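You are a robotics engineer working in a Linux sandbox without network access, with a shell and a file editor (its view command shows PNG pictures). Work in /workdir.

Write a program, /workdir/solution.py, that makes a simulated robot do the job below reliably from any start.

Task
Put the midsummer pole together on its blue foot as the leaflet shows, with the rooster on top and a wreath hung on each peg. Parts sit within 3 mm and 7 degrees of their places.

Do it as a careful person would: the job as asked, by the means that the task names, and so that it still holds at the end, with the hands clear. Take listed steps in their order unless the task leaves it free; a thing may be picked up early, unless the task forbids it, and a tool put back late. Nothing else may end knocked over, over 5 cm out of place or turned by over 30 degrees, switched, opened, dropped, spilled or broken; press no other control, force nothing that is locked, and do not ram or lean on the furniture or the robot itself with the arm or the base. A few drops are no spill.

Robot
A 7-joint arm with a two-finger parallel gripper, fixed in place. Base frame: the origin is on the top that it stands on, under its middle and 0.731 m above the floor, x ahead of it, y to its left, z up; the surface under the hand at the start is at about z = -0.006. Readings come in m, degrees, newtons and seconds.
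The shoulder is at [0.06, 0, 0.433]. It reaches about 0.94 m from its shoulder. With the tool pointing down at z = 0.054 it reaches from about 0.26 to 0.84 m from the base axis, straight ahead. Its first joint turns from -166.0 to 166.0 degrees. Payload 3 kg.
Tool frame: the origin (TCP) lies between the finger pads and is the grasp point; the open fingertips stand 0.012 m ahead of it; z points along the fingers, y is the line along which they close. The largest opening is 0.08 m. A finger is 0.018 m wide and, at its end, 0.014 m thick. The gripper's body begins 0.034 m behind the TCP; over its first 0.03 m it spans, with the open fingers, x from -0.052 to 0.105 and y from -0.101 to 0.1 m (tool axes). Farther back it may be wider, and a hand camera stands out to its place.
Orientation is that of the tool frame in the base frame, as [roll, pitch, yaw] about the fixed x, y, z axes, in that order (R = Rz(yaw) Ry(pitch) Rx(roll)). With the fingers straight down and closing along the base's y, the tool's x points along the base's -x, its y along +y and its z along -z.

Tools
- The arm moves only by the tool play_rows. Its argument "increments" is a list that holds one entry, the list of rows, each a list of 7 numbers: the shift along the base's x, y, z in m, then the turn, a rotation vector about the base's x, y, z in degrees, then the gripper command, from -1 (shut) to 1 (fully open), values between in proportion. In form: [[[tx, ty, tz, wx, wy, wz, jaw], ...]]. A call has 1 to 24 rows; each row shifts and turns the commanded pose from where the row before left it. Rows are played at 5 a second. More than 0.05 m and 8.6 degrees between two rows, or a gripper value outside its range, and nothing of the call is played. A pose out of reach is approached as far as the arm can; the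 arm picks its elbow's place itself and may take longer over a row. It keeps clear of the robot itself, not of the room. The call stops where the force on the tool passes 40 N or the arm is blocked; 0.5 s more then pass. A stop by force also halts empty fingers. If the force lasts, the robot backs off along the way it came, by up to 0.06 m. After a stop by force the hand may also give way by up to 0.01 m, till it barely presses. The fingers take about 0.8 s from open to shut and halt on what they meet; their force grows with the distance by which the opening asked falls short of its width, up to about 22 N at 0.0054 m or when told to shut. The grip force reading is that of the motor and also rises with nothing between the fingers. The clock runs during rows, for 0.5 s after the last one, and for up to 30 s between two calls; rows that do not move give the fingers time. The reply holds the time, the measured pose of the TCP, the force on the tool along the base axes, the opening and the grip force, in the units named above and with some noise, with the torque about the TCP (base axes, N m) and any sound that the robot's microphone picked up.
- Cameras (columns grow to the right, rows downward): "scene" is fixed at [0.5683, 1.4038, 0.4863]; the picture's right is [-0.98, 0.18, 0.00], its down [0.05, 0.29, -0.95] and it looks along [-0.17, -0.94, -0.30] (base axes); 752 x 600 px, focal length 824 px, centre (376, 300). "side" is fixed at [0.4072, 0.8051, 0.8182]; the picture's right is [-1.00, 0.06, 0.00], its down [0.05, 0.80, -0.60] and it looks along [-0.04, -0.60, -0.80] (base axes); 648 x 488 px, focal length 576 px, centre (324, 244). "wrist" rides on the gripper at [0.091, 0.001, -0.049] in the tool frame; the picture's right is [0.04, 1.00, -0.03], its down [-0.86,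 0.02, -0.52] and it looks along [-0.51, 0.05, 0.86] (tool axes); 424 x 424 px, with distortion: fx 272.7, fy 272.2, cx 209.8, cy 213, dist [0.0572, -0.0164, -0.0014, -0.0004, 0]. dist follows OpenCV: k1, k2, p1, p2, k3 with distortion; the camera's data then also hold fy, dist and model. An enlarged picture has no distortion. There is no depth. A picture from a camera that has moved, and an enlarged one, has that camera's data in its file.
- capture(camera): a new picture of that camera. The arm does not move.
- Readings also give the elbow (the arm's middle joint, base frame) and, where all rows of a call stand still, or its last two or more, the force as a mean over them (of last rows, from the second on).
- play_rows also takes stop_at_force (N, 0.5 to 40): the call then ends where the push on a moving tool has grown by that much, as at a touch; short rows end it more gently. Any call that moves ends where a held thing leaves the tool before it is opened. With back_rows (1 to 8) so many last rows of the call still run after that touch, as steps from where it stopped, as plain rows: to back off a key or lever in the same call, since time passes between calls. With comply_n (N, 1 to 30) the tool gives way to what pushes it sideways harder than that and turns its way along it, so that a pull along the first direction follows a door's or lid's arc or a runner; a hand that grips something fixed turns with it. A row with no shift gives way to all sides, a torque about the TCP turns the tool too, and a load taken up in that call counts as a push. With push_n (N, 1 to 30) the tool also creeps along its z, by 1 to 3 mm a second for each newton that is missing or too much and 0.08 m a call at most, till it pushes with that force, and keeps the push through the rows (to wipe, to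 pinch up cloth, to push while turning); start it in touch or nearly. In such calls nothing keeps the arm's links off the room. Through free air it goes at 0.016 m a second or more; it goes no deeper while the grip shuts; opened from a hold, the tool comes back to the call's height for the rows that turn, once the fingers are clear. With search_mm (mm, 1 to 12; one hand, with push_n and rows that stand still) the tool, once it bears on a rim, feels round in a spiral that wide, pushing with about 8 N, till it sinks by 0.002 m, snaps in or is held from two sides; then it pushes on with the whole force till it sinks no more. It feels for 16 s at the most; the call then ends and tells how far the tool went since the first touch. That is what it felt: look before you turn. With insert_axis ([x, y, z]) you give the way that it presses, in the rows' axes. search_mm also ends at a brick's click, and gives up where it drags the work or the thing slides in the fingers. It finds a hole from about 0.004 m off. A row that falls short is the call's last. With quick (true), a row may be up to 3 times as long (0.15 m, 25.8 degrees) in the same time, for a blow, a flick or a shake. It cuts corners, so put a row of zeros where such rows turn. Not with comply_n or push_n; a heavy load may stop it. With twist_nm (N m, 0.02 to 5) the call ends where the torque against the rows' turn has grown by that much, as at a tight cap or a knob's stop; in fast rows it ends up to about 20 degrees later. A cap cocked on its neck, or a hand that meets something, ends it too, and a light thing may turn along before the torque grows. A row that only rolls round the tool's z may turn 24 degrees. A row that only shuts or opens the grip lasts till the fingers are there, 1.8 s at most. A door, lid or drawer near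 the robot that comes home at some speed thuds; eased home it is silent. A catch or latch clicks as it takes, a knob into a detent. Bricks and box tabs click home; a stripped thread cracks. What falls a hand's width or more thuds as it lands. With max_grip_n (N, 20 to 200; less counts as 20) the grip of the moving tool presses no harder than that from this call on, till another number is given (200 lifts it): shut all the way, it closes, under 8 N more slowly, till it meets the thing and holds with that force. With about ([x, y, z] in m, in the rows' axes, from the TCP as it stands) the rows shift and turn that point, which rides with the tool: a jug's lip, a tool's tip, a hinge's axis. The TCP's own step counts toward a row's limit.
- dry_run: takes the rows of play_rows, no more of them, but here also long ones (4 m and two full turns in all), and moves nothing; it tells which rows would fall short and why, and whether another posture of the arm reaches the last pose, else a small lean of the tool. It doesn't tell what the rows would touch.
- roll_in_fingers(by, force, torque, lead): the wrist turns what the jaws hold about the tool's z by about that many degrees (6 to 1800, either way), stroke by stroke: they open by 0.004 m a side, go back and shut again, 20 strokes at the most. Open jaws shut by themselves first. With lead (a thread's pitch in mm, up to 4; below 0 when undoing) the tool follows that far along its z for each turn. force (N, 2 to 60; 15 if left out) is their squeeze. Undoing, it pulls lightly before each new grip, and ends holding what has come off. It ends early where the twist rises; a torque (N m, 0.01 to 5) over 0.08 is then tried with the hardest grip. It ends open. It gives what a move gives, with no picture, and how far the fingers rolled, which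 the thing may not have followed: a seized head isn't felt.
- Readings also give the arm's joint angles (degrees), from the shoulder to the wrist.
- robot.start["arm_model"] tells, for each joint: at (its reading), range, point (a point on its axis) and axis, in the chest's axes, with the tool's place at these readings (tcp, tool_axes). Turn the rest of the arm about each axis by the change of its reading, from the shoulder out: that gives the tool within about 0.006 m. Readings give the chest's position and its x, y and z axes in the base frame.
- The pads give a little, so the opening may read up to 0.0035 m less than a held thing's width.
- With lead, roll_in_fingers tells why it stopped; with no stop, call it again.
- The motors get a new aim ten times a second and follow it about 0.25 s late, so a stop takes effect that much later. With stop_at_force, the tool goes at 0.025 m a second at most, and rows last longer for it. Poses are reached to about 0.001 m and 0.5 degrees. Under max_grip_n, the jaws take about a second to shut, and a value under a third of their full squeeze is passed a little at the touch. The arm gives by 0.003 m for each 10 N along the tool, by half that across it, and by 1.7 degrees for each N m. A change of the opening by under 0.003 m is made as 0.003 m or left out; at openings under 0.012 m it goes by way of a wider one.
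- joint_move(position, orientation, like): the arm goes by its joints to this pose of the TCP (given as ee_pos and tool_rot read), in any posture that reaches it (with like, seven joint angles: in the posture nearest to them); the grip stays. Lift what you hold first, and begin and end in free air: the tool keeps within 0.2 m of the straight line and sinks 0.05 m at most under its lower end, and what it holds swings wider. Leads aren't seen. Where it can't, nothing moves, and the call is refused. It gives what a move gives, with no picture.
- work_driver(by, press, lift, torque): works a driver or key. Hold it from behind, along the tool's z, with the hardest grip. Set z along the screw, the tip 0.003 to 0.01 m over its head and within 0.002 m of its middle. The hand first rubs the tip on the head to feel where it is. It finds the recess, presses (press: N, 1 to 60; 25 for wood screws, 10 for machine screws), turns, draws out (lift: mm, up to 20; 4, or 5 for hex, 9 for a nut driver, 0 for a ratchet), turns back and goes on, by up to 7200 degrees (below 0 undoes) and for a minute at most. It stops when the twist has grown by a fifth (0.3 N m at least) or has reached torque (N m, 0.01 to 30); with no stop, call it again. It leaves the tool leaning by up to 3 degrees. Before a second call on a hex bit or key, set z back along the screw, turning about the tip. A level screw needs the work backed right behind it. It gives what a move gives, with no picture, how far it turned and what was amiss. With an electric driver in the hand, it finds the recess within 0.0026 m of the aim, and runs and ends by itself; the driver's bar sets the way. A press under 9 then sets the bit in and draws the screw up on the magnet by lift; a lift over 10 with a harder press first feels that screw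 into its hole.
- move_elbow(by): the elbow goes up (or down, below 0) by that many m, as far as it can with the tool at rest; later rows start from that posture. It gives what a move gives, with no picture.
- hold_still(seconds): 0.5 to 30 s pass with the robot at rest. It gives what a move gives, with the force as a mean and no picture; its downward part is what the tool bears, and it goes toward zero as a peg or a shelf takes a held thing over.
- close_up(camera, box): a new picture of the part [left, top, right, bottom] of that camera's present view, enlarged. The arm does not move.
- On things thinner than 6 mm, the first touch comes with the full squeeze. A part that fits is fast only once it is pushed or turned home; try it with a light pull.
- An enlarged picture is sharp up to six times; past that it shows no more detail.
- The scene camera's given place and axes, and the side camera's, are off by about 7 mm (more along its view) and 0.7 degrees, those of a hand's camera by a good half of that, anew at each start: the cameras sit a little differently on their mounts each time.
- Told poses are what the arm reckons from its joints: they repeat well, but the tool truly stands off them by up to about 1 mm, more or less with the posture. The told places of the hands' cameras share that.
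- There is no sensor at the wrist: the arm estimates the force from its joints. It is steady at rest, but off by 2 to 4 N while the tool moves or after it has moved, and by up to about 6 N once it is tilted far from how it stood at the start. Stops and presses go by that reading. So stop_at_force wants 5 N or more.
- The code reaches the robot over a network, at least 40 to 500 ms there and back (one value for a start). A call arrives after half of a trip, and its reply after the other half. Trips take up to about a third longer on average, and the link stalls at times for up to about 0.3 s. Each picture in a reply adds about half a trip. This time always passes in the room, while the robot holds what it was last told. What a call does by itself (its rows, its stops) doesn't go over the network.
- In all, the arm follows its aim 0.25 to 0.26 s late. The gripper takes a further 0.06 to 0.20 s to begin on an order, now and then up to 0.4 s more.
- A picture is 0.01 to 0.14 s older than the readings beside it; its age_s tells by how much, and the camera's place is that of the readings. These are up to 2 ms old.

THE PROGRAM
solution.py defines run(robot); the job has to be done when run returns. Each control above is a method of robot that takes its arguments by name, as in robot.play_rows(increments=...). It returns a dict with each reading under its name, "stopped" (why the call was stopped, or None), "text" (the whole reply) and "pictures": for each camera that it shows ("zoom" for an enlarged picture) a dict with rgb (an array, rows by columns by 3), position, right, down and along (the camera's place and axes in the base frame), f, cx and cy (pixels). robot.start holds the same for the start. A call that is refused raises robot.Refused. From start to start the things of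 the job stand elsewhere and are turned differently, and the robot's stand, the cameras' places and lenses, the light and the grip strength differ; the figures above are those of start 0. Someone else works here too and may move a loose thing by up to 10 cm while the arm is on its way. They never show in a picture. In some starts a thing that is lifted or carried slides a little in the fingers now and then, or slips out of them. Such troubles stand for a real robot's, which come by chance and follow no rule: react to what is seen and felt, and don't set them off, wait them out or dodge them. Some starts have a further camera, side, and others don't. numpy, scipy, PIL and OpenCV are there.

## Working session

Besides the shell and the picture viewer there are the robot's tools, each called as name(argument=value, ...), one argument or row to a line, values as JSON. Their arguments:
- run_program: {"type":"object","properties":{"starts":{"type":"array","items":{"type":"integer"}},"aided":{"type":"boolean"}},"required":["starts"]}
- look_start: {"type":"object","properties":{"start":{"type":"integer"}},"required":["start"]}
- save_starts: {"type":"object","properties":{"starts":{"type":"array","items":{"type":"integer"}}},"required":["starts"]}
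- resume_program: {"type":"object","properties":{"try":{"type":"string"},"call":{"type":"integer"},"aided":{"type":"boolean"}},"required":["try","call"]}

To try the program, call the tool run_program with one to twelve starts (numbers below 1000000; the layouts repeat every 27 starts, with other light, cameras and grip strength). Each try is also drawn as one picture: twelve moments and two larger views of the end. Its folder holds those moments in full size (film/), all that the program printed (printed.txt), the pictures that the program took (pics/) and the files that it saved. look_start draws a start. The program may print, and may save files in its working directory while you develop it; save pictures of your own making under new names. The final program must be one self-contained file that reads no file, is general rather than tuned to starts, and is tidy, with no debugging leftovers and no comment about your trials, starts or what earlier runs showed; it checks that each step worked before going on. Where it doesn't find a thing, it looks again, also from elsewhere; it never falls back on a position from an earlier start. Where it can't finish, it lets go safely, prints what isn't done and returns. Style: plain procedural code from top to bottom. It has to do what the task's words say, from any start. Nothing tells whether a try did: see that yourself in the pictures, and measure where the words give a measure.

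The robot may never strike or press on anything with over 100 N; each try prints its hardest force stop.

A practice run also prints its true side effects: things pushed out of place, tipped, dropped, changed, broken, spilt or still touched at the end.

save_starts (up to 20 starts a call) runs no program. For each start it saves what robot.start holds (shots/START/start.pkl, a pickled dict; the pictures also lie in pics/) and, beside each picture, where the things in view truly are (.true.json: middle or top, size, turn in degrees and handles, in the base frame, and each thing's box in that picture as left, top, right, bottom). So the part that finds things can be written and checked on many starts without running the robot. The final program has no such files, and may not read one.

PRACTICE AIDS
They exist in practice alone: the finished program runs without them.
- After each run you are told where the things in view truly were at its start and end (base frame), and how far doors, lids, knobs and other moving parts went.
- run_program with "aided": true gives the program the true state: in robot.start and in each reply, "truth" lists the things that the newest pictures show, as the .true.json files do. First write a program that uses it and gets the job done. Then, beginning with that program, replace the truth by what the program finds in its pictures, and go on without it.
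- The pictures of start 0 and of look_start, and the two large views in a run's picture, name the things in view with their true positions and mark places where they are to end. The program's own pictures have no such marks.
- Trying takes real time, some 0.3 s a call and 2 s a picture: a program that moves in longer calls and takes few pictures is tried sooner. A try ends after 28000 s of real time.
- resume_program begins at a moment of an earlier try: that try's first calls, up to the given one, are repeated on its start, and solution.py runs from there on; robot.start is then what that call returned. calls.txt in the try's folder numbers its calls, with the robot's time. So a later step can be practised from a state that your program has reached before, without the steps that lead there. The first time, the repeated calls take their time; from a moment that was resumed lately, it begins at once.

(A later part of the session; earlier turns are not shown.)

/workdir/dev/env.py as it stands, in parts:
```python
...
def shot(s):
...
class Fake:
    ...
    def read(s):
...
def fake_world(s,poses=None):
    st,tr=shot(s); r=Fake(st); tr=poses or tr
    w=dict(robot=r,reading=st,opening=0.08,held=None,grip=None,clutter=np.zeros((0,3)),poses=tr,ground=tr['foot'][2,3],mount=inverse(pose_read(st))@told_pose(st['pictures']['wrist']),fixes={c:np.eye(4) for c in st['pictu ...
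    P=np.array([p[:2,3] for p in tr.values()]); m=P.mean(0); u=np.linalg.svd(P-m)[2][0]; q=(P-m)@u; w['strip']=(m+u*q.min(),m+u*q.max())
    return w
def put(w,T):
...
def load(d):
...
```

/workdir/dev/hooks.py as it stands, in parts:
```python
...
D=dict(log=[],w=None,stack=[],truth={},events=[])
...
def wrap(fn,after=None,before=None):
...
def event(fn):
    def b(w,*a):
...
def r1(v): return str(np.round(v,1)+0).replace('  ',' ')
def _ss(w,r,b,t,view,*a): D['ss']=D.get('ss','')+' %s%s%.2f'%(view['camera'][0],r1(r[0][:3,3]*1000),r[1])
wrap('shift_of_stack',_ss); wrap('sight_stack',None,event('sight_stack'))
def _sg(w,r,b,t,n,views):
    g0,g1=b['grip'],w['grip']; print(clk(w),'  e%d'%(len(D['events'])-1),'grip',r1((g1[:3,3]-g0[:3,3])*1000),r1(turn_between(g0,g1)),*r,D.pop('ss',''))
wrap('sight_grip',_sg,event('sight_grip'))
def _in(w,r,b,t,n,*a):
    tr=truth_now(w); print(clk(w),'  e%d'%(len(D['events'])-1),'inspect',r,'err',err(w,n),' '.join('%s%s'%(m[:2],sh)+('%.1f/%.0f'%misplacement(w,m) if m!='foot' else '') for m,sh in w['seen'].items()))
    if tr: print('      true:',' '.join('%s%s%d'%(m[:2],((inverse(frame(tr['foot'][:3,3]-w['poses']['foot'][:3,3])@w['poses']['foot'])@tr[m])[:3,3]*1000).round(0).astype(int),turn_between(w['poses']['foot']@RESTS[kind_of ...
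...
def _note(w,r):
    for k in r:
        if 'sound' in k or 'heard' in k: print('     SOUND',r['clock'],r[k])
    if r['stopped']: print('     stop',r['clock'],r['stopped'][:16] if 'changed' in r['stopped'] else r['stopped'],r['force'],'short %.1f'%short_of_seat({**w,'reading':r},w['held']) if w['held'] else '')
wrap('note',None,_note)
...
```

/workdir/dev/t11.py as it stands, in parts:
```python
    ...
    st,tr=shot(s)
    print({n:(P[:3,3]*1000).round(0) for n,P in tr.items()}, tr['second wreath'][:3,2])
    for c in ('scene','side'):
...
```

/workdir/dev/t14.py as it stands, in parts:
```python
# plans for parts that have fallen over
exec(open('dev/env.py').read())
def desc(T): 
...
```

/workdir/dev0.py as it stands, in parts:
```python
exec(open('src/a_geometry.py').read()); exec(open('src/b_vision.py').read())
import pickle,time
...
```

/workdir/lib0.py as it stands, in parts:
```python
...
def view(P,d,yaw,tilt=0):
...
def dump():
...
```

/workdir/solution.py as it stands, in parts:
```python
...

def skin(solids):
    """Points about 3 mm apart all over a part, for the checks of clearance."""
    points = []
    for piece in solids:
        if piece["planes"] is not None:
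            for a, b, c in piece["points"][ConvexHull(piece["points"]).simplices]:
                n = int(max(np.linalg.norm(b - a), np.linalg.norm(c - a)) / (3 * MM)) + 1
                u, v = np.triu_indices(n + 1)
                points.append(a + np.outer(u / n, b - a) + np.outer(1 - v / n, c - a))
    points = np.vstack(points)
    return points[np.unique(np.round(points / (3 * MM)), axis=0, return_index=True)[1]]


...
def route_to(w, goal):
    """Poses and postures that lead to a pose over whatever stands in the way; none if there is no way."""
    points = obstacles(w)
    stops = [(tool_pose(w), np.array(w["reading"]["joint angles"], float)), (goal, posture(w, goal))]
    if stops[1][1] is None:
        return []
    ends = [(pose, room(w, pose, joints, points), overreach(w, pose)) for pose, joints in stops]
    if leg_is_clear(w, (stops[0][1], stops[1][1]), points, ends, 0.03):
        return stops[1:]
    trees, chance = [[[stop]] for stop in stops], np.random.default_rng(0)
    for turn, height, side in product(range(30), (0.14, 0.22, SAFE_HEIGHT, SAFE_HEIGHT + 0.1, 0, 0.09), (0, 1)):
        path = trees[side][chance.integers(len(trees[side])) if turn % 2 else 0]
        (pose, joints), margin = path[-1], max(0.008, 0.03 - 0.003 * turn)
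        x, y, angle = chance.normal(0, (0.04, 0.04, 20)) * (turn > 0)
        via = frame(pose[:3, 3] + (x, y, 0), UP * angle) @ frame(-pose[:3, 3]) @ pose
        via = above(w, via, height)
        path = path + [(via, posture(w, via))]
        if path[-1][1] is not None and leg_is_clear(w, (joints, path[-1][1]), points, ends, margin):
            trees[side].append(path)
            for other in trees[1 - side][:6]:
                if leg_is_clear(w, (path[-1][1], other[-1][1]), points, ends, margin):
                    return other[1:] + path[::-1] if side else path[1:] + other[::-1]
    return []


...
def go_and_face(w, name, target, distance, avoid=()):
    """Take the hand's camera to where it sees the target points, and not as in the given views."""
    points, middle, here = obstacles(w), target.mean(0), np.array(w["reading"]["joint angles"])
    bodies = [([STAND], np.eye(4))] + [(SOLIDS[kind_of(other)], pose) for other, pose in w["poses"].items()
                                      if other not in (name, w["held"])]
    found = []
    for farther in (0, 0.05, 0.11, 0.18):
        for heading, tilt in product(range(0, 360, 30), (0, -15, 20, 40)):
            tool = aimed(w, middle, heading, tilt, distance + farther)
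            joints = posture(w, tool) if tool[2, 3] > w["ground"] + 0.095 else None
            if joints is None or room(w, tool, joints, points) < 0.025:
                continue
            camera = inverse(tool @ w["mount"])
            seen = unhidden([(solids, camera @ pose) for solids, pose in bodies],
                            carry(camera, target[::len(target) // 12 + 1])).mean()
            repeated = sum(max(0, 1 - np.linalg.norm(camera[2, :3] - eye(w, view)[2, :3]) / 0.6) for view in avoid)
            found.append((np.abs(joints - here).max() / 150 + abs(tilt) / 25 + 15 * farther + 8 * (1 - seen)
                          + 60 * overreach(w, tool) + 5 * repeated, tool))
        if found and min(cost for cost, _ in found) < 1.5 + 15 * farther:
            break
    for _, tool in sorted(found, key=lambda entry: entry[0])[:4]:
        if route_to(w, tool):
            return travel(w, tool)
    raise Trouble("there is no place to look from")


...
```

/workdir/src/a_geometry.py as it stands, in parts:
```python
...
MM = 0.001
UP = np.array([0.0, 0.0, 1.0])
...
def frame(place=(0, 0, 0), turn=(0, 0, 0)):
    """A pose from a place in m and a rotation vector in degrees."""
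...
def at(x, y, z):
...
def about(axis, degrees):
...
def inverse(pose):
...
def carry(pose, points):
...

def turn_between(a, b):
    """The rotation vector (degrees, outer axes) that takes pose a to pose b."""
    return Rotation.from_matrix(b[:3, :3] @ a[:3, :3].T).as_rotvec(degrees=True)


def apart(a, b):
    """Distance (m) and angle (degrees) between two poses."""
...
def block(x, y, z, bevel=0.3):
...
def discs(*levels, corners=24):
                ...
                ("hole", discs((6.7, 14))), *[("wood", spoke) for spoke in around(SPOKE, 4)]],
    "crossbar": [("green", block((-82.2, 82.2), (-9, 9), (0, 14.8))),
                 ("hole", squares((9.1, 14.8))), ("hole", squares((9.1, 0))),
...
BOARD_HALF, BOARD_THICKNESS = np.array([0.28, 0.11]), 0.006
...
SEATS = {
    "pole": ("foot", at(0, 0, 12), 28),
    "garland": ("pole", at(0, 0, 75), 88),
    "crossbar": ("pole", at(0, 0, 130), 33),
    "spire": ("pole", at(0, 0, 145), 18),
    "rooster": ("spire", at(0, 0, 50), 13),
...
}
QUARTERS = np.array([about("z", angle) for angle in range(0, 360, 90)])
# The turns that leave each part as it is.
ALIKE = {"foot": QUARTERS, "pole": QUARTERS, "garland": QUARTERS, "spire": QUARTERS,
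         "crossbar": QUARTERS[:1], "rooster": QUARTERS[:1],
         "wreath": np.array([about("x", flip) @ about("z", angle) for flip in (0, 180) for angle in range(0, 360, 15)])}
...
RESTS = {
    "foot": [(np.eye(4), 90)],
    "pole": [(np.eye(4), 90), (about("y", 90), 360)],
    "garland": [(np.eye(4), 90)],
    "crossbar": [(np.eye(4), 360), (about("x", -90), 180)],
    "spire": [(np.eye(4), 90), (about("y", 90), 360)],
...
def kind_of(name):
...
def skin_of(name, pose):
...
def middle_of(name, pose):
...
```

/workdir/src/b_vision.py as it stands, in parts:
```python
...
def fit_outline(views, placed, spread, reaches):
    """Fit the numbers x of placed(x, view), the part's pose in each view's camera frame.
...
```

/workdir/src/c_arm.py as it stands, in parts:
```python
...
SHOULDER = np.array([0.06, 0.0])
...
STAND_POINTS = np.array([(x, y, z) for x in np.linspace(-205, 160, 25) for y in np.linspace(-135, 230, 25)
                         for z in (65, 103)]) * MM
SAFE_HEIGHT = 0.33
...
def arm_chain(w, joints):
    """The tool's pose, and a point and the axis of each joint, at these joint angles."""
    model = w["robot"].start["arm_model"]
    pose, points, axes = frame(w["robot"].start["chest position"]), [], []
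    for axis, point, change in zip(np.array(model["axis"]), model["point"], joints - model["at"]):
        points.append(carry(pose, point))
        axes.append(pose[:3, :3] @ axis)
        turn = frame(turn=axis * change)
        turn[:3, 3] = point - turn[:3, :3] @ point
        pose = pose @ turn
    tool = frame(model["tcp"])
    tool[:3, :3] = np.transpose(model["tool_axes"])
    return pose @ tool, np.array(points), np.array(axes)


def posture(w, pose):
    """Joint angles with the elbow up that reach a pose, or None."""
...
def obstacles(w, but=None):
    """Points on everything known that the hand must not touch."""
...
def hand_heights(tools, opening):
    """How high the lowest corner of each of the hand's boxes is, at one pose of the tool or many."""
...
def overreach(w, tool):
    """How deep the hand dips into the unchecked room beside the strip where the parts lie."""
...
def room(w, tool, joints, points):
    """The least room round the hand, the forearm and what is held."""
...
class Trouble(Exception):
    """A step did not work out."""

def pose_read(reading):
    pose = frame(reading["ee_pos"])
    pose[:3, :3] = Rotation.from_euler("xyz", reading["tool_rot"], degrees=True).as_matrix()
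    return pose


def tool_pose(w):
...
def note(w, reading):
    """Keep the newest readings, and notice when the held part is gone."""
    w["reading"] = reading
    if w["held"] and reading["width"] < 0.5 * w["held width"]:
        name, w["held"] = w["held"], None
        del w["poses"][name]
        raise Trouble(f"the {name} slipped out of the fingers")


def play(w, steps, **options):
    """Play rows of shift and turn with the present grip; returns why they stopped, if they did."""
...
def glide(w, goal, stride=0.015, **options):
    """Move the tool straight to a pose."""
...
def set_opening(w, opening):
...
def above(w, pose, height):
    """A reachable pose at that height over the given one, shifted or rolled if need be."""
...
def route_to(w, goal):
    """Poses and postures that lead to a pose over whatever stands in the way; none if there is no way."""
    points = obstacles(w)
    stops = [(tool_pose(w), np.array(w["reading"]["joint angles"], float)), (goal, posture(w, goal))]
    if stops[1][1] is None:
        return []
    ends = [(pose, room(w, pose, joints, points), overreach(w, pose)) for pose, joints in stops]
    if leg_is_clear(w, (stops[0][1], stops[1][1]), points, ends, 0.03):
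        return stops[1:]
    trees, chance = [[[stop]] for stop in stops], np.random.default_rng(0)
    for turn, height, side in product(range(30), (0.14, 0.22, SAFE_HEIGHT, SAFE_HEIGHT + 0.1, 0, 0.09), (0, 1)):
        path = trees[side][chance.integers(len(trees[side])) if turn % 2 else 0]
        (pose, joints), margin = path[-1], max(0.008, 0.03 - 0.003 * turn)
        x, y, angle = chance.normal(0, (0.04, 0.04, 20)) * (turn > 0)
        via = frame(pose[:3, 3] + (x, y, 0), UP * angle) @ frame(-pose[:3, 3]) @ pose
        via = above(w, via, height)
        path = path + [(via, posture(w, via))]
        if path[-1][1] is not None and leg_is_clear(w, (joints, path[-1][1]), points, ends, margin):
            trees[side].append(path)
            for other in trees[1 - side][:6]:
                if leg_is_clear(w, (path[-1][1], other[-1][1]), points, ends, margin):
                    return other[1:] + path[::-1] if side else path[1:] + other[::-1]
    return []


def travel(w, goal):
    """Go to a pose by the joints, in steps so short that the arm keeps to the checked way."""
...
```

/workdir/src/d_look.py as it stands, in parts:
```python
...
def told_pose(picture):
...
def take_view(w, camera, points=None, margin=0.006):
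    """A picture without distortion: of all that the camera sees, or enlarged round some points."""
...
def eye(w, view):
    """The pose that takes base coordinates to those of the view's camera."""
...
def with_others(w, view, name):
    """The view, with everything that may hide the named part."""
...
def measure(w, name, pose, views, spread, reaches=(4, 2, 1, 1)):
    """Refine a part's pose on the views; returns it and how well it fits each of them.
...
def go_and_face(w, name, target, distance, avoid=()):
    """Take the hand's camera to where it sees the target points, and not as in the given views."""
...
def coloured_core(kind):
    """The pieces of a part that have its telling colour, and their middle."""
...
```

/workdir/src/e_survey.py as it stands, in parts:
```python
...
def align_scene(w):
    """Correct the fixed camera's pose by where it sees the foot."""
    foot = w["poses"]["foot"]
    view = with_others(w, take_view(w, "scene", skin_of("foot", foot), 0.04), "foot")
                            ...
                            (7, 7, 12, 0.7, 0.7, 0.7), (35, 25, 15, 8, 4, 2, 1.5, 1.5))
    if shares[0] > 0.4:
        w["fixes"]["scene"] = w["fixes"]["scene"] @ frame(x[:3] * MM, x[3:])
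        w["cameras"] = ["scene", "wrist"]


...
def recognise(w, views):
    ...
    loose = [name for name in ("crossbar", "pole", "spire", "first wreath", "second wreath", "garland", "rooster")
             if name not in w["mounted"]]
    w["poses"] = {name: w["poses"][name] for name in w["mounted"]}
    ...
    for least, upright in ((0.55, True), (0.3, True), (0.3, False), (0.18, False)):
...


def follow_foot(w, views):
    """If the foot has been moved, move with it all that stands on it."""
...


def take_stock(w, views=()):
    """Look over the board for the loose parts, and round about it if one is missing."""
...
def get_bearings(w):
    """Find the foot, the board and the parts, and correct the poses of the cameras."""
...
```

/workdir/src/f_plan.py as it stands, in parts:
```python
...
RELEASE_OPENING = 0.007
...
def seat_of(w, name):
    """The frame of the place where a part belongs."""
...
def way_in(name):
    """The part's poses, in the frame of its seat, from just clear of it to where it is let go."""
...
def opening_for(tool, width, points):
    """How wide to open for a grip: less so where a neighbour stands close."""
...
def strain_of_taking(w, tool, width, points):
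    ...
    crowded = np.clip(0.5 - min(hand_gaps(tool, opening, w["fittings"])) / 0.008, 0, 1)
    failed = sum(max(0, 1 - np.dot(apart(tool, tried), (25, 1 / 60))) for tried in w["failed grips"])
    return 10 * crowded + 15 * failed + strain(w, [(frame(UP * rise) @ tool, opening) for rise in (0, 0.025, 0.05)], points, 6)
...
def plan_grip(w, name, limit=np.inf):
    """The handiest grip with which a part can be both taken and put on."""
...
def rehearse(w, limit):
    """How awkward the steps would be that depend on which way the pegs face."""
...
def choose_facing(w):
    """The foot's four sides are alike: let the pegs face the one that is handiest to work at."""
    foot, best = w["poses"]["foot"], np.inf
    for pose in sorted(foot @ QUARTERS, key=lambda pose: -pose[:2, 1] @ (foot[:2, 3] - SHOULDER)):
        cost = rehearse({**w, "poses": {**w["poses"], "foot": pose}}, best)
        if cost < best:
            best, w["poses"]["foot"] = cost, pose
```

```bash
cd /workdir && cat > src/g_work.py <<'EOF'


# ---------------------------------------------------------------- taking a part

# The turns about a part's own axis that a wide view doesn't tell apart.
SPINS = {"pole": range(0, 90, 18), "garland": range(0, 90, 10), "spire": range(0, 90, 18)}


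def refit(w, name, pose, views):
    """Measure a loose part; if it then stands flat on the board or the desk, take it to do so exactly."""
    pose, shares = measure(w, name, pose, views, (5, 5, 4, 3, 3, 8), (2, 1))
    lean = np.degrees(np.cross(pose[:3, 2], UP))
    if np.linalg.norm(lean) < 3:
        upright = turned(pose, middle_of(name, pose), lean)
        height = skin_of(name, upright)[:, 2].min() - w["ground"]
        for level in (0, -BOARD_THICKNESS):
            if abs(height - level) < 0.002:
                return measure(w, name, frame(UP * (level - height)) @ upright, views, (3, 3, 0.4, 0.1, 0.1, 5), (2, 1))
    return pose, shares


def locate(w, name):
    """Measure a loose part closely from two sides; returns the views."""
    kind, rough, views = kind_of(name), w["poses"][name], []
    for _ in range(2):
        go_and_face(w, name, skin_of(name, rough), 0.24 if kind in ("pole", "crossbar") else 0.18, views)
        views.append(take_view(w, "wrist", skin_of(name, rough), 0.014))
    guesses = [turned(rough, carry(rough, coloured_core(kind)[1]), UP * angle) @ about("z", spin)
               for angle, spin in product((0, 180), SPINS.get(kind, [0]))]
    trials = [measure(w, name, guess, views, (5, 5, 4, 3, 3, 8), (8, 4, 2, 1)) for guess in guesses]
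    pose, shares = refit(w, name, max(trials, key=lambda trial: trial[1].mean())[0], views)
    if shares.min() < 0.33:
        del w["poses"][name]
        raise Trouble(f"the {name} is not where it was seen")
    w["poses"][name] = pose
    return views


def look_again(w, name, views):
    """Add a view of a loose part from where the hand is, and make sure that it is still there."""
    old = w["poses"][name]
    views.append(take_view(w, "wrist", skin_of(name, old)))
    pose, shares = refit(w, name, old, views)
    if shares[-1] < 0.3:
        del w["poses"][name]
        raise Trouble(f"the {name} has been moved")
    w["poses"][name] = pose
    return pose


def settle(w, goal):
    """Creep up on a pose till the readings say that the tool is there."""
    for _ in range(3):
        if np.all(apart(tool_pose(w), goal) < np.array([0.3 * MM, 0.25])):
            break
        glide(w, goal, 0.008)


def headroom(w, name):
    """How far a part is to be lifted: less where it lies under the edge of the robot's stand."""
    points, low, high = skin_of(name, w["poses"][name]), STAND_POINTS.min(0) - 0.012, STAND_POINTS.max(0) + 0.012
    under = np.all((points[:, :2] > low[:2]) & (points[:, :2] < high[:2]), axis=1)
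    return (low[2] - points[under, 2]).min(initial=0.05)


def close_on(w, name, hold, width):
    """Shut the fingers on a part, which they centre between them."""
    set_opening(w, 0)
    if abs(w["reading"]["width"] + 0.001 - width) > 0.0035:
        raise Trouble(f"the fingers did not get the {name} squarely")
    change = inverse(tool_pose(w)) @ w["poses"][name] @ hold
    centred = frame(change[:3, 3] * (1, 0, 1), turn_between(np.eye(4), change) * (0, 1, 0))
    w["grip"] = w["first grip"] = centred @ inverse(hold)
    w["held"], w["held width"] = name, w["reading"]["width"]


def pick(w, name):
    """Grip a loose part and lift it."""
    views = locate(w, name)
    plan = plan_grip(w, name)
    if plan["cost"] == np.inf:
        del w["poses"][name]
        raise Trouble(f"there is no way to grip the {name}")
    hold = inverse(w["poses"][name]) @ plan["take"]
    clear = max(skin_of(name, w["poses"][name])[:, 2].max() + 0.012, w["ground"] + 0.035)
    rise = frame(UP * min(0.05, clear - hand_heights(plan["take"], 0).min()))
    opening = opening_for(plan["take"], plan["width"], obstacles(w, but=name))
    w["failed grips"].append(plan["take"])
    set_opening(w, max(opening, 0.04))
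    travel(w, rise @ plan["take"])
    tool = look_again(w, name, views) @ hold
    set_opening(w, opening)
    glide(w, rise @ tool)
    try:
        if not glide(w, tool, 0.004, stop_at_force=7):
            settle(w, look_again(w, name, views) @ hold)
        elif apart(tool_pose(w), tool)[0] > 2.5 * MM:
            raise Trouble(f"the hand met something on its way to the {name}")
        close_on(w, name, hold, plan["width"])
    except Trouble:
        set_opening(w, opening)
        glide(w, rise @ tool, 0.006)
        raise
    w["failed grips"].pop()
    w["turn"] = inverse(seat_of(w, name) @ way_in(name)[-1]) @ plan["put"] @ inverse(hold)
    w["picked"][name] = {"tool": tool_pose(w), "lifted": frame(UP * headroom(w, name)) @ tool_pose(w),
                         "hold": w["turn"] @ hold, "width": w["held width"]}
    glide(w, w["picked"][name]["lifted"], 0.006)


def put_back(w):
    """Set the held part down where it was taken from."""
    name, picked = w["held"], w["picked"][w["held"]]
    travel(w, picked["lifted"])
    glide(w, picked["tool"], 0.003, stop_at_force=7)
    w["held"] = None
    del w["poses"][name]
    w["failed grips"].append(picked["tool"])
    set_opening(w, w["held width"] + RELEASE_OPENING)
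    glide(w, picked["lifted"], 0.006)


def take_off(w, name):
    """Grip a part that sits badly just as it was held before, and draw it off again."""
    hold, width = w["picked"][name]["hold"], w["picked"][name]["width"]
    tool = w["poses"][name] @ hold
    set_opening(w, width + 0.01)
    travel(w, tool @ at(0, 0, -45))
    try:
        glide(w, tool, 0.004, stop_at_force=7)
        close_on(w, name, hold, width)
    except Trouble:
        set_opening(w, width + 0.01)
        glide(w, tool @ at(0, 0, -45), 0.006)
        raise
    w["stack"].remove(name)
    w["turn"] = np.eye(4)
    for stage in way_in(name)[0 if SEATS[name][2] else 1::-1]:
        glide(w, tool_for(w, name, stage), 0.003)
    glide(w, tool_for(w, name, clear_of_seat(name)), 0.006)


# ---------------------------------------------------------------- lining it up

# How far (degrees) a part that is held by round faces may have tipped, and spun about its own axis.
ROUND = {"garland": (1.5, 5), "spire": (0.2, 6), "wreath": (4, 0.1)}
# How a part may have slid between the pads: along x and z (mm), and about y (degrees).
SLIDES = [at(x, 0, z) @ about("y", angle) for x, z, angle in product((0, -6, 6), (0, -6, 6), (0, -12, 12))]


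def shift_of_stack(w, view, spread, reaches):
    """How far the foot and the parts on it seem shifted in a view, and how well they fit then."""
    entries = [{**with_others(w, view, name), "pose": w["poses"][name]} for name in w["stack"][:5]]
    x, shares = fit_outline(entries, lambda x, entry: eye(w, view) @ frame(x * MM) @ entry["pose"], spread, reaches)
    return frame(x * MM), shares.max()


def sight_seat(w, name, views):
    """Correct where a part's seat is by the hand's camera, and then the fixed camera by the seat."""
    parent = SEATS[name][0]
    old, rock = w["poses"][parent], 1.5 if parent == "crossbar" else 0.05
    new, shares = measure(w, parent, old, [views["wrist"]], (0.7, 0.7, 0.2, rock, rock, rock), (3, 2, 1, 1))
    if shares[0] > 0.58:
        move_stack(w, frame(middle_of(parent, new) - middle_of(parent, old)))
        w["poses"][parent] = new
    if "scene" in views:
        shift, share = shift_of_stack(w, views["scene"], (2, 2, 2), (4, 2, 1, 1))
        if share > 0.58:
            w["fixes"]["scene"] = inverse(eye(w, views["scene"]) @ shift @ views["scene"]["told"])
        else:
            del views["scene"]


def sight_grip(w, name, views):
    """Measure how the held part sits between the pads."""
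    entries = [{**with_others(w, view, name), "eye": eye(w, view) @ view["tool"]} for view in views.values()]
    tip, spin = ROUND.get(kind_of(name), (0.2, 0.5))
    guesses = [slide @ w["first grip"] for slide in SLIDES] + [w["first grip"] @ about("z", k * spin) for k in (-4, -2, 2, 4)]
    trials = []
    for guess in guesses:
        def grip(x):
            return frame(x[:3] * MM, x[3:6]) @ guess @ about("z", x[6])

        x, shares = fit_outline(entries, lambda x, entry: entry["eye"] @ grip(x),
                                (1.5, 0.3, 1.5, tip, 2, tip, spin), (5, 3, 2, 1, 1))
        trials.append((shares.mean() + 0.05 * (not trials), shares[-1], grip(x)))
        if len(trials) == 1 and shares.min() > 0.6 and np.abs(x[:6]).max() < 2.5:
            break
    best = max(trials, key=lambda trial: trial[0])
    if best[1] < 0.35:
        raise Trouble(f"the {name} is askew in the fingers")
    w["grip"] = best[2]
    if best is not trials[0]:
        w["first grip"] = best[2]


def joint_views(w, name):
    """Pictures of the held part and of the place where it meets its seat."""
    bounds = ((-18, 18), (-18, 18), (-35, 25)) if SEATS[name][2] else ((-28, 28), (-30, 18), (-20, 35))
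    joint = carry(seat_of(w, name) @ at(0, 0, SEATS[name][2]), block(*bounds) * MM)
    points = np.vstack([joint, skin_of(name, tool_pose(w) @ w["grip"])])
    return {camera: take_view(w, camera, points) for camera in w["cameras"]}


def sight(w, name, views):
    sight_seat(w, name, views)
    sight_grip(w, name, views)


def tool_for(w, name, stage):
    """The tool's pose that has the held part at a stage of its way in."""
    return seat_of(w, name) @ stage @ w["turn"] @ inverse(w["grip"])


def clear_of_seat(name):
    return (at(0, 0, 15) if SEATS[name][2] else at(0, -15, 0)) @ way_in(name)[0]


def line_up(w, name):
    """Bring the held part to just before its seat, measuring both till they are in line."""
    entry, clear = way_in(name)[0], clear_of_seat(name)
    hides_seat = kind_of(name) not in ("garland", "wreath")
    besides = [tool_for(w, name, clear) @ at(0, y, 0) for y in ((35, -35, 0) if hides_seat else (0,))]
    travel(w, next((tool for tool in besides[:-1] if route_to(w, tool)), besides[-1]))
    views = joint_views(w, name)
    shift, share = shift_of_stack(w, views["wrist"], (1, 1, 0.4), (3, 2, 1, 1))
    if share < 0.45:
        raise FootMoved("the foot is not where it was")
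    move_stack(w, shift)
    sight(w, name, views)
    glide(w, tool_for(w, name, clear), 0.01)
    for _ in range(3):
        settle(w, tool_for(w, name, entry))
        sight(w, name, joint_views(w, name))
        if apart(tool_pose(w), tool_for(w, name, entry))[0] < 1.5 * MM:
            break
    settle(w, tool_for(w, name, entry))


# ---------------------------------------------------------------- putting it on

# Where (mm) to try next when a part catches on an edge.
NUDGES = [(0, 0)] * 2 + [*discs((0.6, 0), corners=6)[:, :2], *discs((1.2, 0), corners=8)[:, :2]]


def short_of_seat(w, name):
    """How far (mm) the held part still is above its place."""
    return (inverse(seat_of(w, name)) @ tool_pose(w) @ w["grip"])[2, 3] / MM


def ease_down(w, name, height, stride):
    """Lower the held part to a height (mm) over its place, or onto that; tells whether it got there."""
    for nudge in NUDGES:
        goal = frame(UP * (height - short_of_seat(w, name)) * MM) @ tool_pose(w)
        if not glide(w, goal, stride * MM, stop_at_force=6.5):
            return height > 0
        caught = short_of_seat(w, name)
        if caught < 2.5:
            return True
        glide(w, tool_for(w, name, at(0, 0, caught + 2)), MM)
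        if not any(nudge):
            sight(w, name, joint_views(w, name))
        settle(w, tool_for(w, name, at(*nudge, caught + 2)))
    return False


def slide_on(w, name):
    """Lower the held part onto its seat, slowly past each edge, and press it home."""
    depth = SEATS[name][2]
    on = ease_down(w, name, depth - 4, 0.8)
    if on and name == "garland" and ease_down(w, name, SHOULDER_OF_POLE + 4, 2.5):
        sight(w, name, joint_views(w, name))
        settle(w, tool_for(w, name, at(0, 0, SHOULDER_OF_POLE + 4)))
        if not ease_down(w, name, SHOULDER_OF_POLE - 3, 0.8):
            return
    if not (on and ease_down(w, name, 3, 2.5) and ease_down(w, name, -5, 0.8)):
        glide(w, tool_for(w, name, clear_of_seat(name)), 0.004)
        raise Trouble(f"the {name} did not go on")
    play(w, [(0, 0, -MM, 0, 0, 0)] * 4 + [np.zeros(6)] * 2 + [(0, 0, 1.8 * MM, 0, 0, 0)] * 2)


def hang(w, name):
    """Pass the held wreath over its peg's head and lower it onto the peg."""
    for stage in way_in(name)[1:]:
        glide(w, tool_for(w, name, stage), 0.003)
    settle(w, tool_for(w, name, way_in(name)[-1]))


def let_go(w):
    name, w["held"] = w["held"], None
    w["poses"][name] = tool_pose(w) @ w["grip"]
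    w["picked"][name]["hold"] = w["turn"] @ inverse(w["grip"])
    w["stack"].append(name)
    set_opening(w, w["held width"] + RELEASE_OPENING)
    glide(w, tool_pose(w) @ at(0, 0, -45), 0.006)


# ---------------------------------------------------------------- checking the work

# How far each part may be from its place: sideways and up (mm), tilted and turned (degrees).
PLAY = {"foot": (3, 0.3, 0.02, 2), "pole": (0.5, 0.3, 0.15, 0.3), "garland": (1, 1, 1, 4), "crossbar": (1, 1, 0.7, 3),
        "spire": (0.7, 1, 0.3, 3), "rooster": (1, 1, 1, 5), "wreath": (3, 2, 3, 5)}


def place_of(w, name):
    return seat_of(w, name) @ RESTS[kind_of(name)][0][0]


def misplacement(w, name):
    """How far (mm and degrees) a part is from its place."""
    pose = inverse(place_of(w, name)) @ w["poses"][name]
    if kind_of(name) == "wreath":
        return np.linalg.norm(pose[:3, 3]) / MM, np.degrees(np.arccos(min(1, abs(pose[2, 2]))))
    return np.linalg.norm(pose[:3, 3]) / MM, min(apart(pose, turn)[1] for turn in ALIKE[name])


def sits_well(w, name):
    """Whether a part is within the tolerance: well within it, unless it has been put on thrice."""
    return np.all(misplacement(w, name) < np.array([2.5, 5] if w["tries"].count(name) < 3 else [3, 7]))


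def wrong_ways(name):
    """How a part may have come to sit on its seat, other than as it should."""
    if kind_of(name) == "wreath":
        return [at(0, y, 0) @ about("z", angle) @ about("x", 90) for y, angle in product((-6, 3), (0, -20, 20))]
    return [at(0, 0, z) for z in range(5, SEATS[name][2] + 3, 5)] + [about("z", angle) for angle in range(15, 360, 15)]


def inspect(w, name):
    """Look at a part on the foot from two sides and measure all that are on it; tells how well each fits."""
    own, views = skin_of(name, w["poses"][name]), []
    whole = np.vstack([skin_of(other, w["poses"][other]) for other in w["stack"]])
    for _ in range(2):
        go_and_face(w, name, own, 0.22, views)
        if not views and not w["held"]:
            set_opening(w, 0.08)
        views += [take_view(w, "wrist", points, 0.01) for points in (whole, own)]
    seen = {}
    for other in w["stack"]:
        aside, up, tilt, turn = PLAY[kind_of(other)]
        pictures, spread = views[other == name::2], (aside, aside, up, tilt, tilt, turn)
        trials = [measure(w, other, w["poses"][other] if other == "foot" else place_of(w, other), pictures, spread)]
        if other == "foot" and trials[0][1].max() < 0.45:
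            raise FootMoved("the foot is not where it was")
        if other == name != "foot" and trials[0][1].mean() < 0.55:
            trials += [measure(w, name, seat_of(w, name) @ way, pictures, spread) for way in wrong_ways(name)]
        w["poses"][other], seen[other] = max(trials, key=lambda trial: trial[1].mean())
    return seen


def straighten(w, name):
    """Square up a part that bears others by shutting the fingers on it where it should be."""
    w["poses"][name] = place_of(w, name)
    plan = plan_grip(w, name)
    if plan["cost"] < np.inf:
        set_opening(w, plan["width"] + 0.014)
        travel(w, plan["put"] @ at(0, 0, -45))
        if not glide(w, plan["put"], 0.004, stop_at_force=7):
            set_opening(w, 0)
            set_opening(w, plan["width"] + RELEASE_OPENING)
        glide(w, plan["put"] @ at(0, 0, -45), 0.006)


def check(w, name):
    """Make sure that a part sits as it should, and that the earlier ones still do."""
    seen = inspect(w, name)
    free = kind_of(name) in ("rooster", "wreath") or name == w["stack"][-1]
    w["done"] = [other for other in w["done"] if seen[other].max() == 0 or seen[other].max() > 0.4 and sits_well(w, other)]
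    if free and seen[name].mean() < 0.4:
        w["stack"].remove(name)
        del w["poses"][name]
        raise Trouble(f"the {name} is not on its seat")
    if not sits_well(w, name):
        (take_off if free else straighten)(w, name)
        raise Trouble(f"the {name} did not sit well")
    w["done"].append(name)


# ---------------------------------------------------------------- the job

def mount(w, name):
    """Put one part on, going on from wherever it is now, and check the result."""
    if name not in w["poses"]:
        take_stock(w)
    if name not in w["poses"]:
        if name not in w["picked"]:
            raise Trouble(f"the {name} was not found")
        w["poses"][name] = place_of(w, name)
        w["stack"].append(name)
    if name not in w["stack"]:
        if not w["held"]:
            if name == "crossbar":
                choose_facing(w)
            pick(w, name)
        line_up(w, name)
        w["tries"].append(name)
        (slide_on if SEATS[name][2] else hang)(w, name)
        let_go(w)
    check(w, name)


def find_foot_again(w):
    """Follow the foot, with what stands on it, to where it has been moved."""
    glide(w, above(w, tool_pose(w), SAFE_HEIGHT), 0.02)
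    views = []
    for _ in range(3):
        go_and_face(w, "foot", w["poses"]["foot"][None, :3, 3], 0.42, views)
        views.append(take_view(w, "wrist"))
    follow_foot(w, views)
    inspect(w, "foot")


def new_world(robot):
    start = robot.start
    return {"robot": robot, "reading": start, "opening": 0.08, "held": None, "poses": {}, "stack": ["foot"], "done": [],
            "picked": {}, "tries": [], "failed grips": [], "ground": 0.0, "clutter": np.zeros((0, 3)), "cameras": [],
            "mount": inverse(pose_read(start)) @ told_pose(start["pictures"]["wrist"]),
            "fixes": {"scene": np.eye(4), "wrist": np.eye(4)}, "chance": np.random.default_rng(0)}


def run(robot):
    w, troubles, mishaps_in_hand = new_world(robot), [], 0
    while len(w["done"]) < len(SEATS) and len(troubles) < 12:
        try:
            if not w["cameras"]:
                get_bearings(w)
            if w.get("foot lost"):
                find_foot_again(w)
                w["foot lost"] = False
            if mishaps_in_hand >= 3:
                put_back(w)
            mount(w, w["held"] or next(name for name in SEATS if name not in w["done"]))
            mishaps_in_hand = 0
        except Trouble as trouble:
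            print(trouble)
            troubles.append(trouble)
            w["foot lost"] = w.get("foot lost") or isinstance(trouble, FootMoved)
            mishaps_in_hand = mishaps_in_hand + 1 if w["held"] else 0
EOF
python3 - <<'EOF'
def sub(f,a,b,n=1):
    s=open(f).read(); assert s.count(a)==n,(f,a,s.count(a)); open(f,'w').write(s.replace(a,b))
sub('src/a_geometry.py','''def turn_between(a, b):''','''def turned(pose, pivot, turn):
    """A pose turned about a point, by a rotation vector in degrees."""
    return frame(pivot, turn) @ frame(-pivot) @ pose


def turn_between(a, b):''')
sub('src/a_geometry.py','''QUARTERS = ''','''SHOULDER_OF_POLE = 55  # how far (mm) over its place the garland passes from the tenon to the round shaft
QUARTERS = ''')
C='src/c_arm.py'
sub(C,'''def pose_read(reading):''','''class FootMoved(Trouble):
    """The foot was not seen where it stood before."""


def pose_read(reading):''')
sub(C,'''        del w["poses"][name]
        raise Trouble(f"the {name} slipped''','''        del w["poses"][name]
        glide(w, above(w, tool_pose(w), tool_pose(w)[2, 3] + 0.05), 0.01)
        raise Trouble(f"the {name} slipped''')
sub(C,'''[[[stop]] for stop in stops], np.random.default_rng(0)''','''[[[stop]] for stop in stops], w["chance"]''')
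sub(C,'''        via = frame(pose[:3, 3] + (x, y, 0), UP * angle) @ frame(-pose[:3, 3]) @ pose
        via = above(w, via, height)''','''        via = above(w, frame((x, y, 0)) @ turned(pose, pose[:3, 3], UP * angle), height)''')
E='src/e_survey.py'
sub(E,'w["mounted"]','w["stack"]',3)
sub(E,'''def follow_foot(w, views):''','''def move_stack(w, motion):
    for name in w["stack"]:
        w["poses"][name] = motion @ w["poses"][name]


def follow_foot(w, views):''')
sub(E,'''            for name in w["stack"]:
                w["poses"][name] = new @ inverse(old) @ w["poses"][name]''','''            move_stack(w, new @ inverse(old))''')
sub(E,'''    if shares[0] > 0.4:
        w["fixes"]["scene"] = w["fixes"]["scene"] @ frame(x[:3] * MM, x[3:])
        w["cameras"] = ["scene", "wrist"]''','''    w["fixes"]["scene"] = frame(x[:3] * MM, x[3:])
    w["cameras"] = ["scene", "wrist"] if shares[0] > 0.4 else ["wrist"]''')
P='src/f_plan.py'
sub(P,'''    foot, best = w["poses"]["foot"], np.inf
    for pose in sorted(foot @ QUARTERS, key=lambda pose: -pose[:2, 1] @ (foot[:2, 3] - SHOULDER)):
        cost = rehearse({**w, "poses": {**w["poses"], "foot": pose}}, best)
        if cost < best:
            best, w["poses"]["foot"] = cost, pose''','''    foot, least = w["poses"]["foot"], np.inf
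    for pose in sorted(foot @ QUARTERS, key=lambda pose: -pose[:2, 1] @ (foot[:2, 3] - SHOULDER)):
        cost = rehearse({**w, "poses": {**w["poses"], "foot": pose}}, least)
        if cost < least:
            least = cost
            move_stack(w, pose @ inverse(w["poses"]["foot"]))''')
EOF
cat > dev/t13.py <<'EOF'
exec(open('dev/env.py').read())
log,ev=load('017_start11')
fn,w,a,tr=ev[-1]; print(fn,a[:1])
st,_=shot(11); w['robot']=Fake(st); w['stack']=w['mounted']; w['failed grips']=[]; w['chance']=np.random.default_rng(0)
n='crossbar'; p=plan_grip(w,n); hold=inverse(w['poses'][n])@p['take']; r=w['robot']
r.width=p['width']; put(w,frame(UP*headroom(w,n))@p['take']); w['held']=n; w['grip']=inverse(hold)
w['turn']=inverse(seat_of(w,n)@way_in(n)[-1])@p['put']@inverse(hold)
goal=tool_for(w,n,clear_of_seat(n))
pickle.dump(({k:v for k,v in w.items() if k!='robot'},goal),open('v/nr11.pkl','wb'))
pts=obstacles(w); q=np.array(w['reading']['joint angles']); qg=posture(w,goal)
print(headroom(w,n),tool_pose(w)[:3,3],q,goal[:3,3],qg,room(w,tool_pose(w),q,pts),room(w,goal,qg,pts),overreach(w,tool_pose(w)),overreach(w,goal))
for m in w['poses']: print(m,w['poses'][m][:3,3])
print(carry(w['poses'][n],[(-0.082,0,0),(0.082,0,0)]),w['strip'],len(w['clutter']))
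for k in range(3):
    t=time.time(); print(len(route_to(w,goal)),time.time()-t)
EOF
python3 - < dev/t13.py
```

```text
refit ['crossbar']
0.03849823113472047 [0.24 0.11 0.06] [ 30.23  27.94   0.77 160.3   53.26  24.05 -12.9 ] [0.4  0.12 0.22] [ 10.88  -0.58   0.57 157.51  52.18  39.04  38.48] 0.0120132575 0.020000001 0.0 0.0
foot [ 0.39  0.15 -0.  ]
crossbar [ 0.21  0.12 -0.  ]
pole [0.39 0.15 0.01]
spire [ 0.61  0.25 -0.  ]
first wreath [0.56 0.1  0.03]
second wreath [0.64 0.12 0.03]
garland [0.39 0.15 0.09]
rooster [ 0.63  0.16 -0.  ]
[[ 0.29  0.11 -0.  ]
 [ 0.12  0.14 -0.  ]] [[0.13 0.17]
 [0.67 0.17]] 470
0 23.244860649108887
0 29.47299838066101
3 23.589896202087402
```

```bash
cd /workdir && cat > dev/sub.py <<'EOF'
def sub(f,a,b,n=1):
    s=open(f).read(); assert s.count(a)==n,(f,a,s.count(a)); open(f,'w').write(s.replace(a,b))
A,B,C,L,E,P,G=['src/'+f+'.py' for f in 'a_geometry b_vision c_arm d_look e_survey f_plan g_work'.split()]; H='dev/hooks.py'
EOF
python3 - <<'EOF'
exec(open('dev/sub.py').read())
sub(G,'''def headroom(w, name):
    """How far a part is to be lifted: less where it lies under the edge of the robot's stand."""
    points, low, high = skin_of(name, w["poses"][name]), STAND_POINTS.min(0) - 0.012, STAND_POINTS.max(0) + 0.012
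    under = np.all((points[:, :2] > low[:2]) & (points[:, :2] < high[:2]), axis=1)
    return (low[2] - points[under, 2]).min(initial=0.05)
''','''def headroom(points):
    """How far points can rise, up to 5 cm, before they come near the overhang of the robot's stand."""
    low, high = STAND_POINTS.min(0) - 0.014, STAND_POINTS.max(0) + 0.014
    under = np.all((points[:, :2] > low[:2]) & (points[:, :2] < high[:2]), axis=1)
    return (low[2] - points[under, 2]).min(initial=0.05)


def way_out(w, name):
    """The tool's poses by which a gripped part is lifted, and drawn out from under the stand if it lies there."""
    way, points = [tool_pose(w)], obstacles(w)
    way.append(frame(UP * headroom(skin_of(name, w["poses"][name]))) @ way[0])
    outside = [(-np.inf, way[1])]
    for distance, angle in product(np.arange(0, 0.12, 0.01), range(-90, 91, 15)):
        tool = frame(about("z", angle)[:3, 0] * distance) @ way[1]
        if headroom(skin_of(name, tool @ w["grip"])) == 0.05:
            if distance == 0:
                return way
            stops = [(pose, posture(w, pose)) for pose in (tool, at(0, 0, 60) @ tool)]
            if all(joints is not None for _, joints in stops):
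                outside.append((min(room(w, *stop, points) for stop in stops) - 0.1 * distance, tool))
    return way + [max(outside, key=lambda entry: entry[0])[1]]
''')
sub(G,'''    w["picked"][name] = {"tool": tool_pose(w), "lifted": frame(UP * headroom(w, name)) @ tool_pose(w),
                         "hold": w["turn"] @ hold, "width": w["held width"]}
    glide(w, w["picked"][name]["lifted"], 0.006)
''','''    w["picked"][name] = {"way": way_out(w, name), "hold": w["turn"] @ hold, "width": w["held width"]}
    for tool in w["picked"][name]["way"][1:]:
        glide(w, tool, 0.006)
''')
sub(G,'''    name, picked = w["held"], w["picked"][w["held"]]
    travel(w, picked["lifted"])
    glide(w, picked["tool"], 0.003, stop_at_force=7)
    w["held"] = None
    del w["poses"][name]
    w["failed grips"].append(picked["tool"])
    set_opening(w, w["held width"] + RELEASE_OPENING)
    glide(w, picked["lifted"], 0.006)
''','''    name, way = w["held"], w["picked"][w["held"]]["way"]
    travel(w, way[-1])
    for tool in way[-2::-1]:
        glide(w, tool, 0.003, stop_at_force=7)
    w["held"] = None
    del w["poses"][name]
    w["failed grips"].append(way[0])
    set_opening(w, w["held width"] + RELEASE_OPENING)
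    glide(w, way[1], 0.006)
''')
sub(C,'''    points = obstacles(w)
    stops =''','''    points = thinned(obstacles(w), 6 * MM)
    stops =''')
sub(L,'''obstacles(w), target.mean(0)''','''thinned(obstacles(w), 6 * MM), target.mean(0)''')
sub(A,'''    points = np.vstack(points)
    return points[np.unique(np.round(points / (3 * MM)), axis=0, return_index=True)[1]]
''','''    return thinned(np.vstack(points), 3 * MM)
''')
sub(A,'''def skin(solids):''','''def thinned(points, spacing):
    return points[np.unique(np.round(points / spacing), axis=0, return_index=True)[1]]


def skin(solids):''')
# hooks
sub(H,'''wrap('shift_of_stack',_ss); wrap('sight_stack',None,event('sight_stack'))''','''def _me(w,r,b,t,*a): D['me']=r[1]
wrap('measure',_me)
def _se(w,r,b,t,n,*a):
    p=SEATS[n][0]; D['ss']=D.get('ss','')+' p%s%s%.2f'%(r1((w['poses'][p]-b['poses'][p])[:3,3]*1000),r1(turn_between(b['poses'][p],w['poses'][p])) if p=='crossbar' else '',D['me'][0])
wrap('shift_of_stack',_ss); wrap('sight_seat',_se,event('sight_seat'))
_fo=fit_outline
def fit_outline(*a):
    r=_fo(*a); D.setdefault('fo',[]).append(r[1]); return r''')
sub(H,'''*r,D.pop('ss',''))
wrap('sight_grip',_sg,event('sight_grip'))''','''len(D['fo']),max(D['fo'],key=np.mean),D.pop('ss',''),'at',r1((inverse(seat_of(w,n))@tool_pose(w)@g1)[:3,3]*1000))
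wrap('sight_grip',_sg,lambda w,*a:(D.update(fo=[]),event('sight_grip')(w,*a))[1])''')
sub(H,"""'inspect',r,'err'""","""'inspect',n,'err'""")
sub(H,"w['seen'].items()","r.items()")
sub(H,"""'short %.1f'%short_of_seat({**w,'reading':r},w['held']) if""","""r1((inverse(seat_of(w,w['held']))@pose_read(r)@w['grip'])[:3,3]*1000) if""")
sub('dev/env.py',"w['mounted']","w.get('stack',w.get('mounted'))")
sub('dev/env.py',"    P=np.array([p[:2,3]","    w.update({'stack':['foot'],'failed grips':[],'fittings':np.zeros((0,3)),'chance':np.random.default_rng(0)})\n    P=np.array([p[:2,3]")
EOF
python3 - <<'EOF'
exec(open('dev/env.py').read())
w,goal=pickle.load(open('v/nr11.pkl','rb')); w['robot']=r=Fake(shot(11)[0]); r.width=0.018
put(w,w['poses']['crossbar']@inverse(w['grip'])); t=time.time()
way=way_out(w,'crossbar'); print([T[:3,3] for T in way],time.time()-t); put(w,way[-1])
for k in range(3):
    t=time.time(); print(len(route_to(w,goal)),time.time()-t)
EOF
cat src/*.py dev/hooks.py > solution.py
```

```text
[array([0.24, 0.11, 0.02]), array([0.24, 0.11, 0.06]), array([0.29, 0.02, 0.06])] 0.3264157772064209
2 0.0668177604675293
2 0.0681908130645752
2 0.07118940353393555
```

```bash
cd /workdir && python3 - <<'EOF'
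exec(open('dev/sub.py').read())
sub(G,'''        tool = frame(about("z", angle)[:3, 0] * distance) @ way[1]
''','''        halfway, tool = (frame(about("z", angle)[:3, 0] * distance * share) @ way[1] for share in (0.5, 1))
''')
sub(G,'''for pose in (tool, at(0, 0, 60) @ tool)]''','''for pose in (halfway, tool, at(0, 0, 60) @ tool)]''')
EOF
python3 - <<'EOF'
exec(open('dev/env.py').read())
w,goal=pickle.load(open('v/nr11.pkl','rb')); w['robot']=r=Fake(shot(11)[0]); r.width=0.018
put(w,w['poses']['crossbar']@inverse(w['grip'])); t=time.time()
way=way_out(w,'crossbar'); print([T[:3,3] for T in way],time.time()-t); put(w,way[-1])
for k in range(3):
    t=time.time(); print(len(route_to(w,goal)),time.time()-t)
EOF
cat src/*.py dev/hooks.py > solution.py
```

```text
[array([0.24, 0.11, 0.02]), array([0.24, 0.11, 0.06]), array([0.29, 0.02, 0.06])] 0.4598727226257324
2 0.06861996650695801
2 0.06333661079406738
2 0.06354141235351562
```

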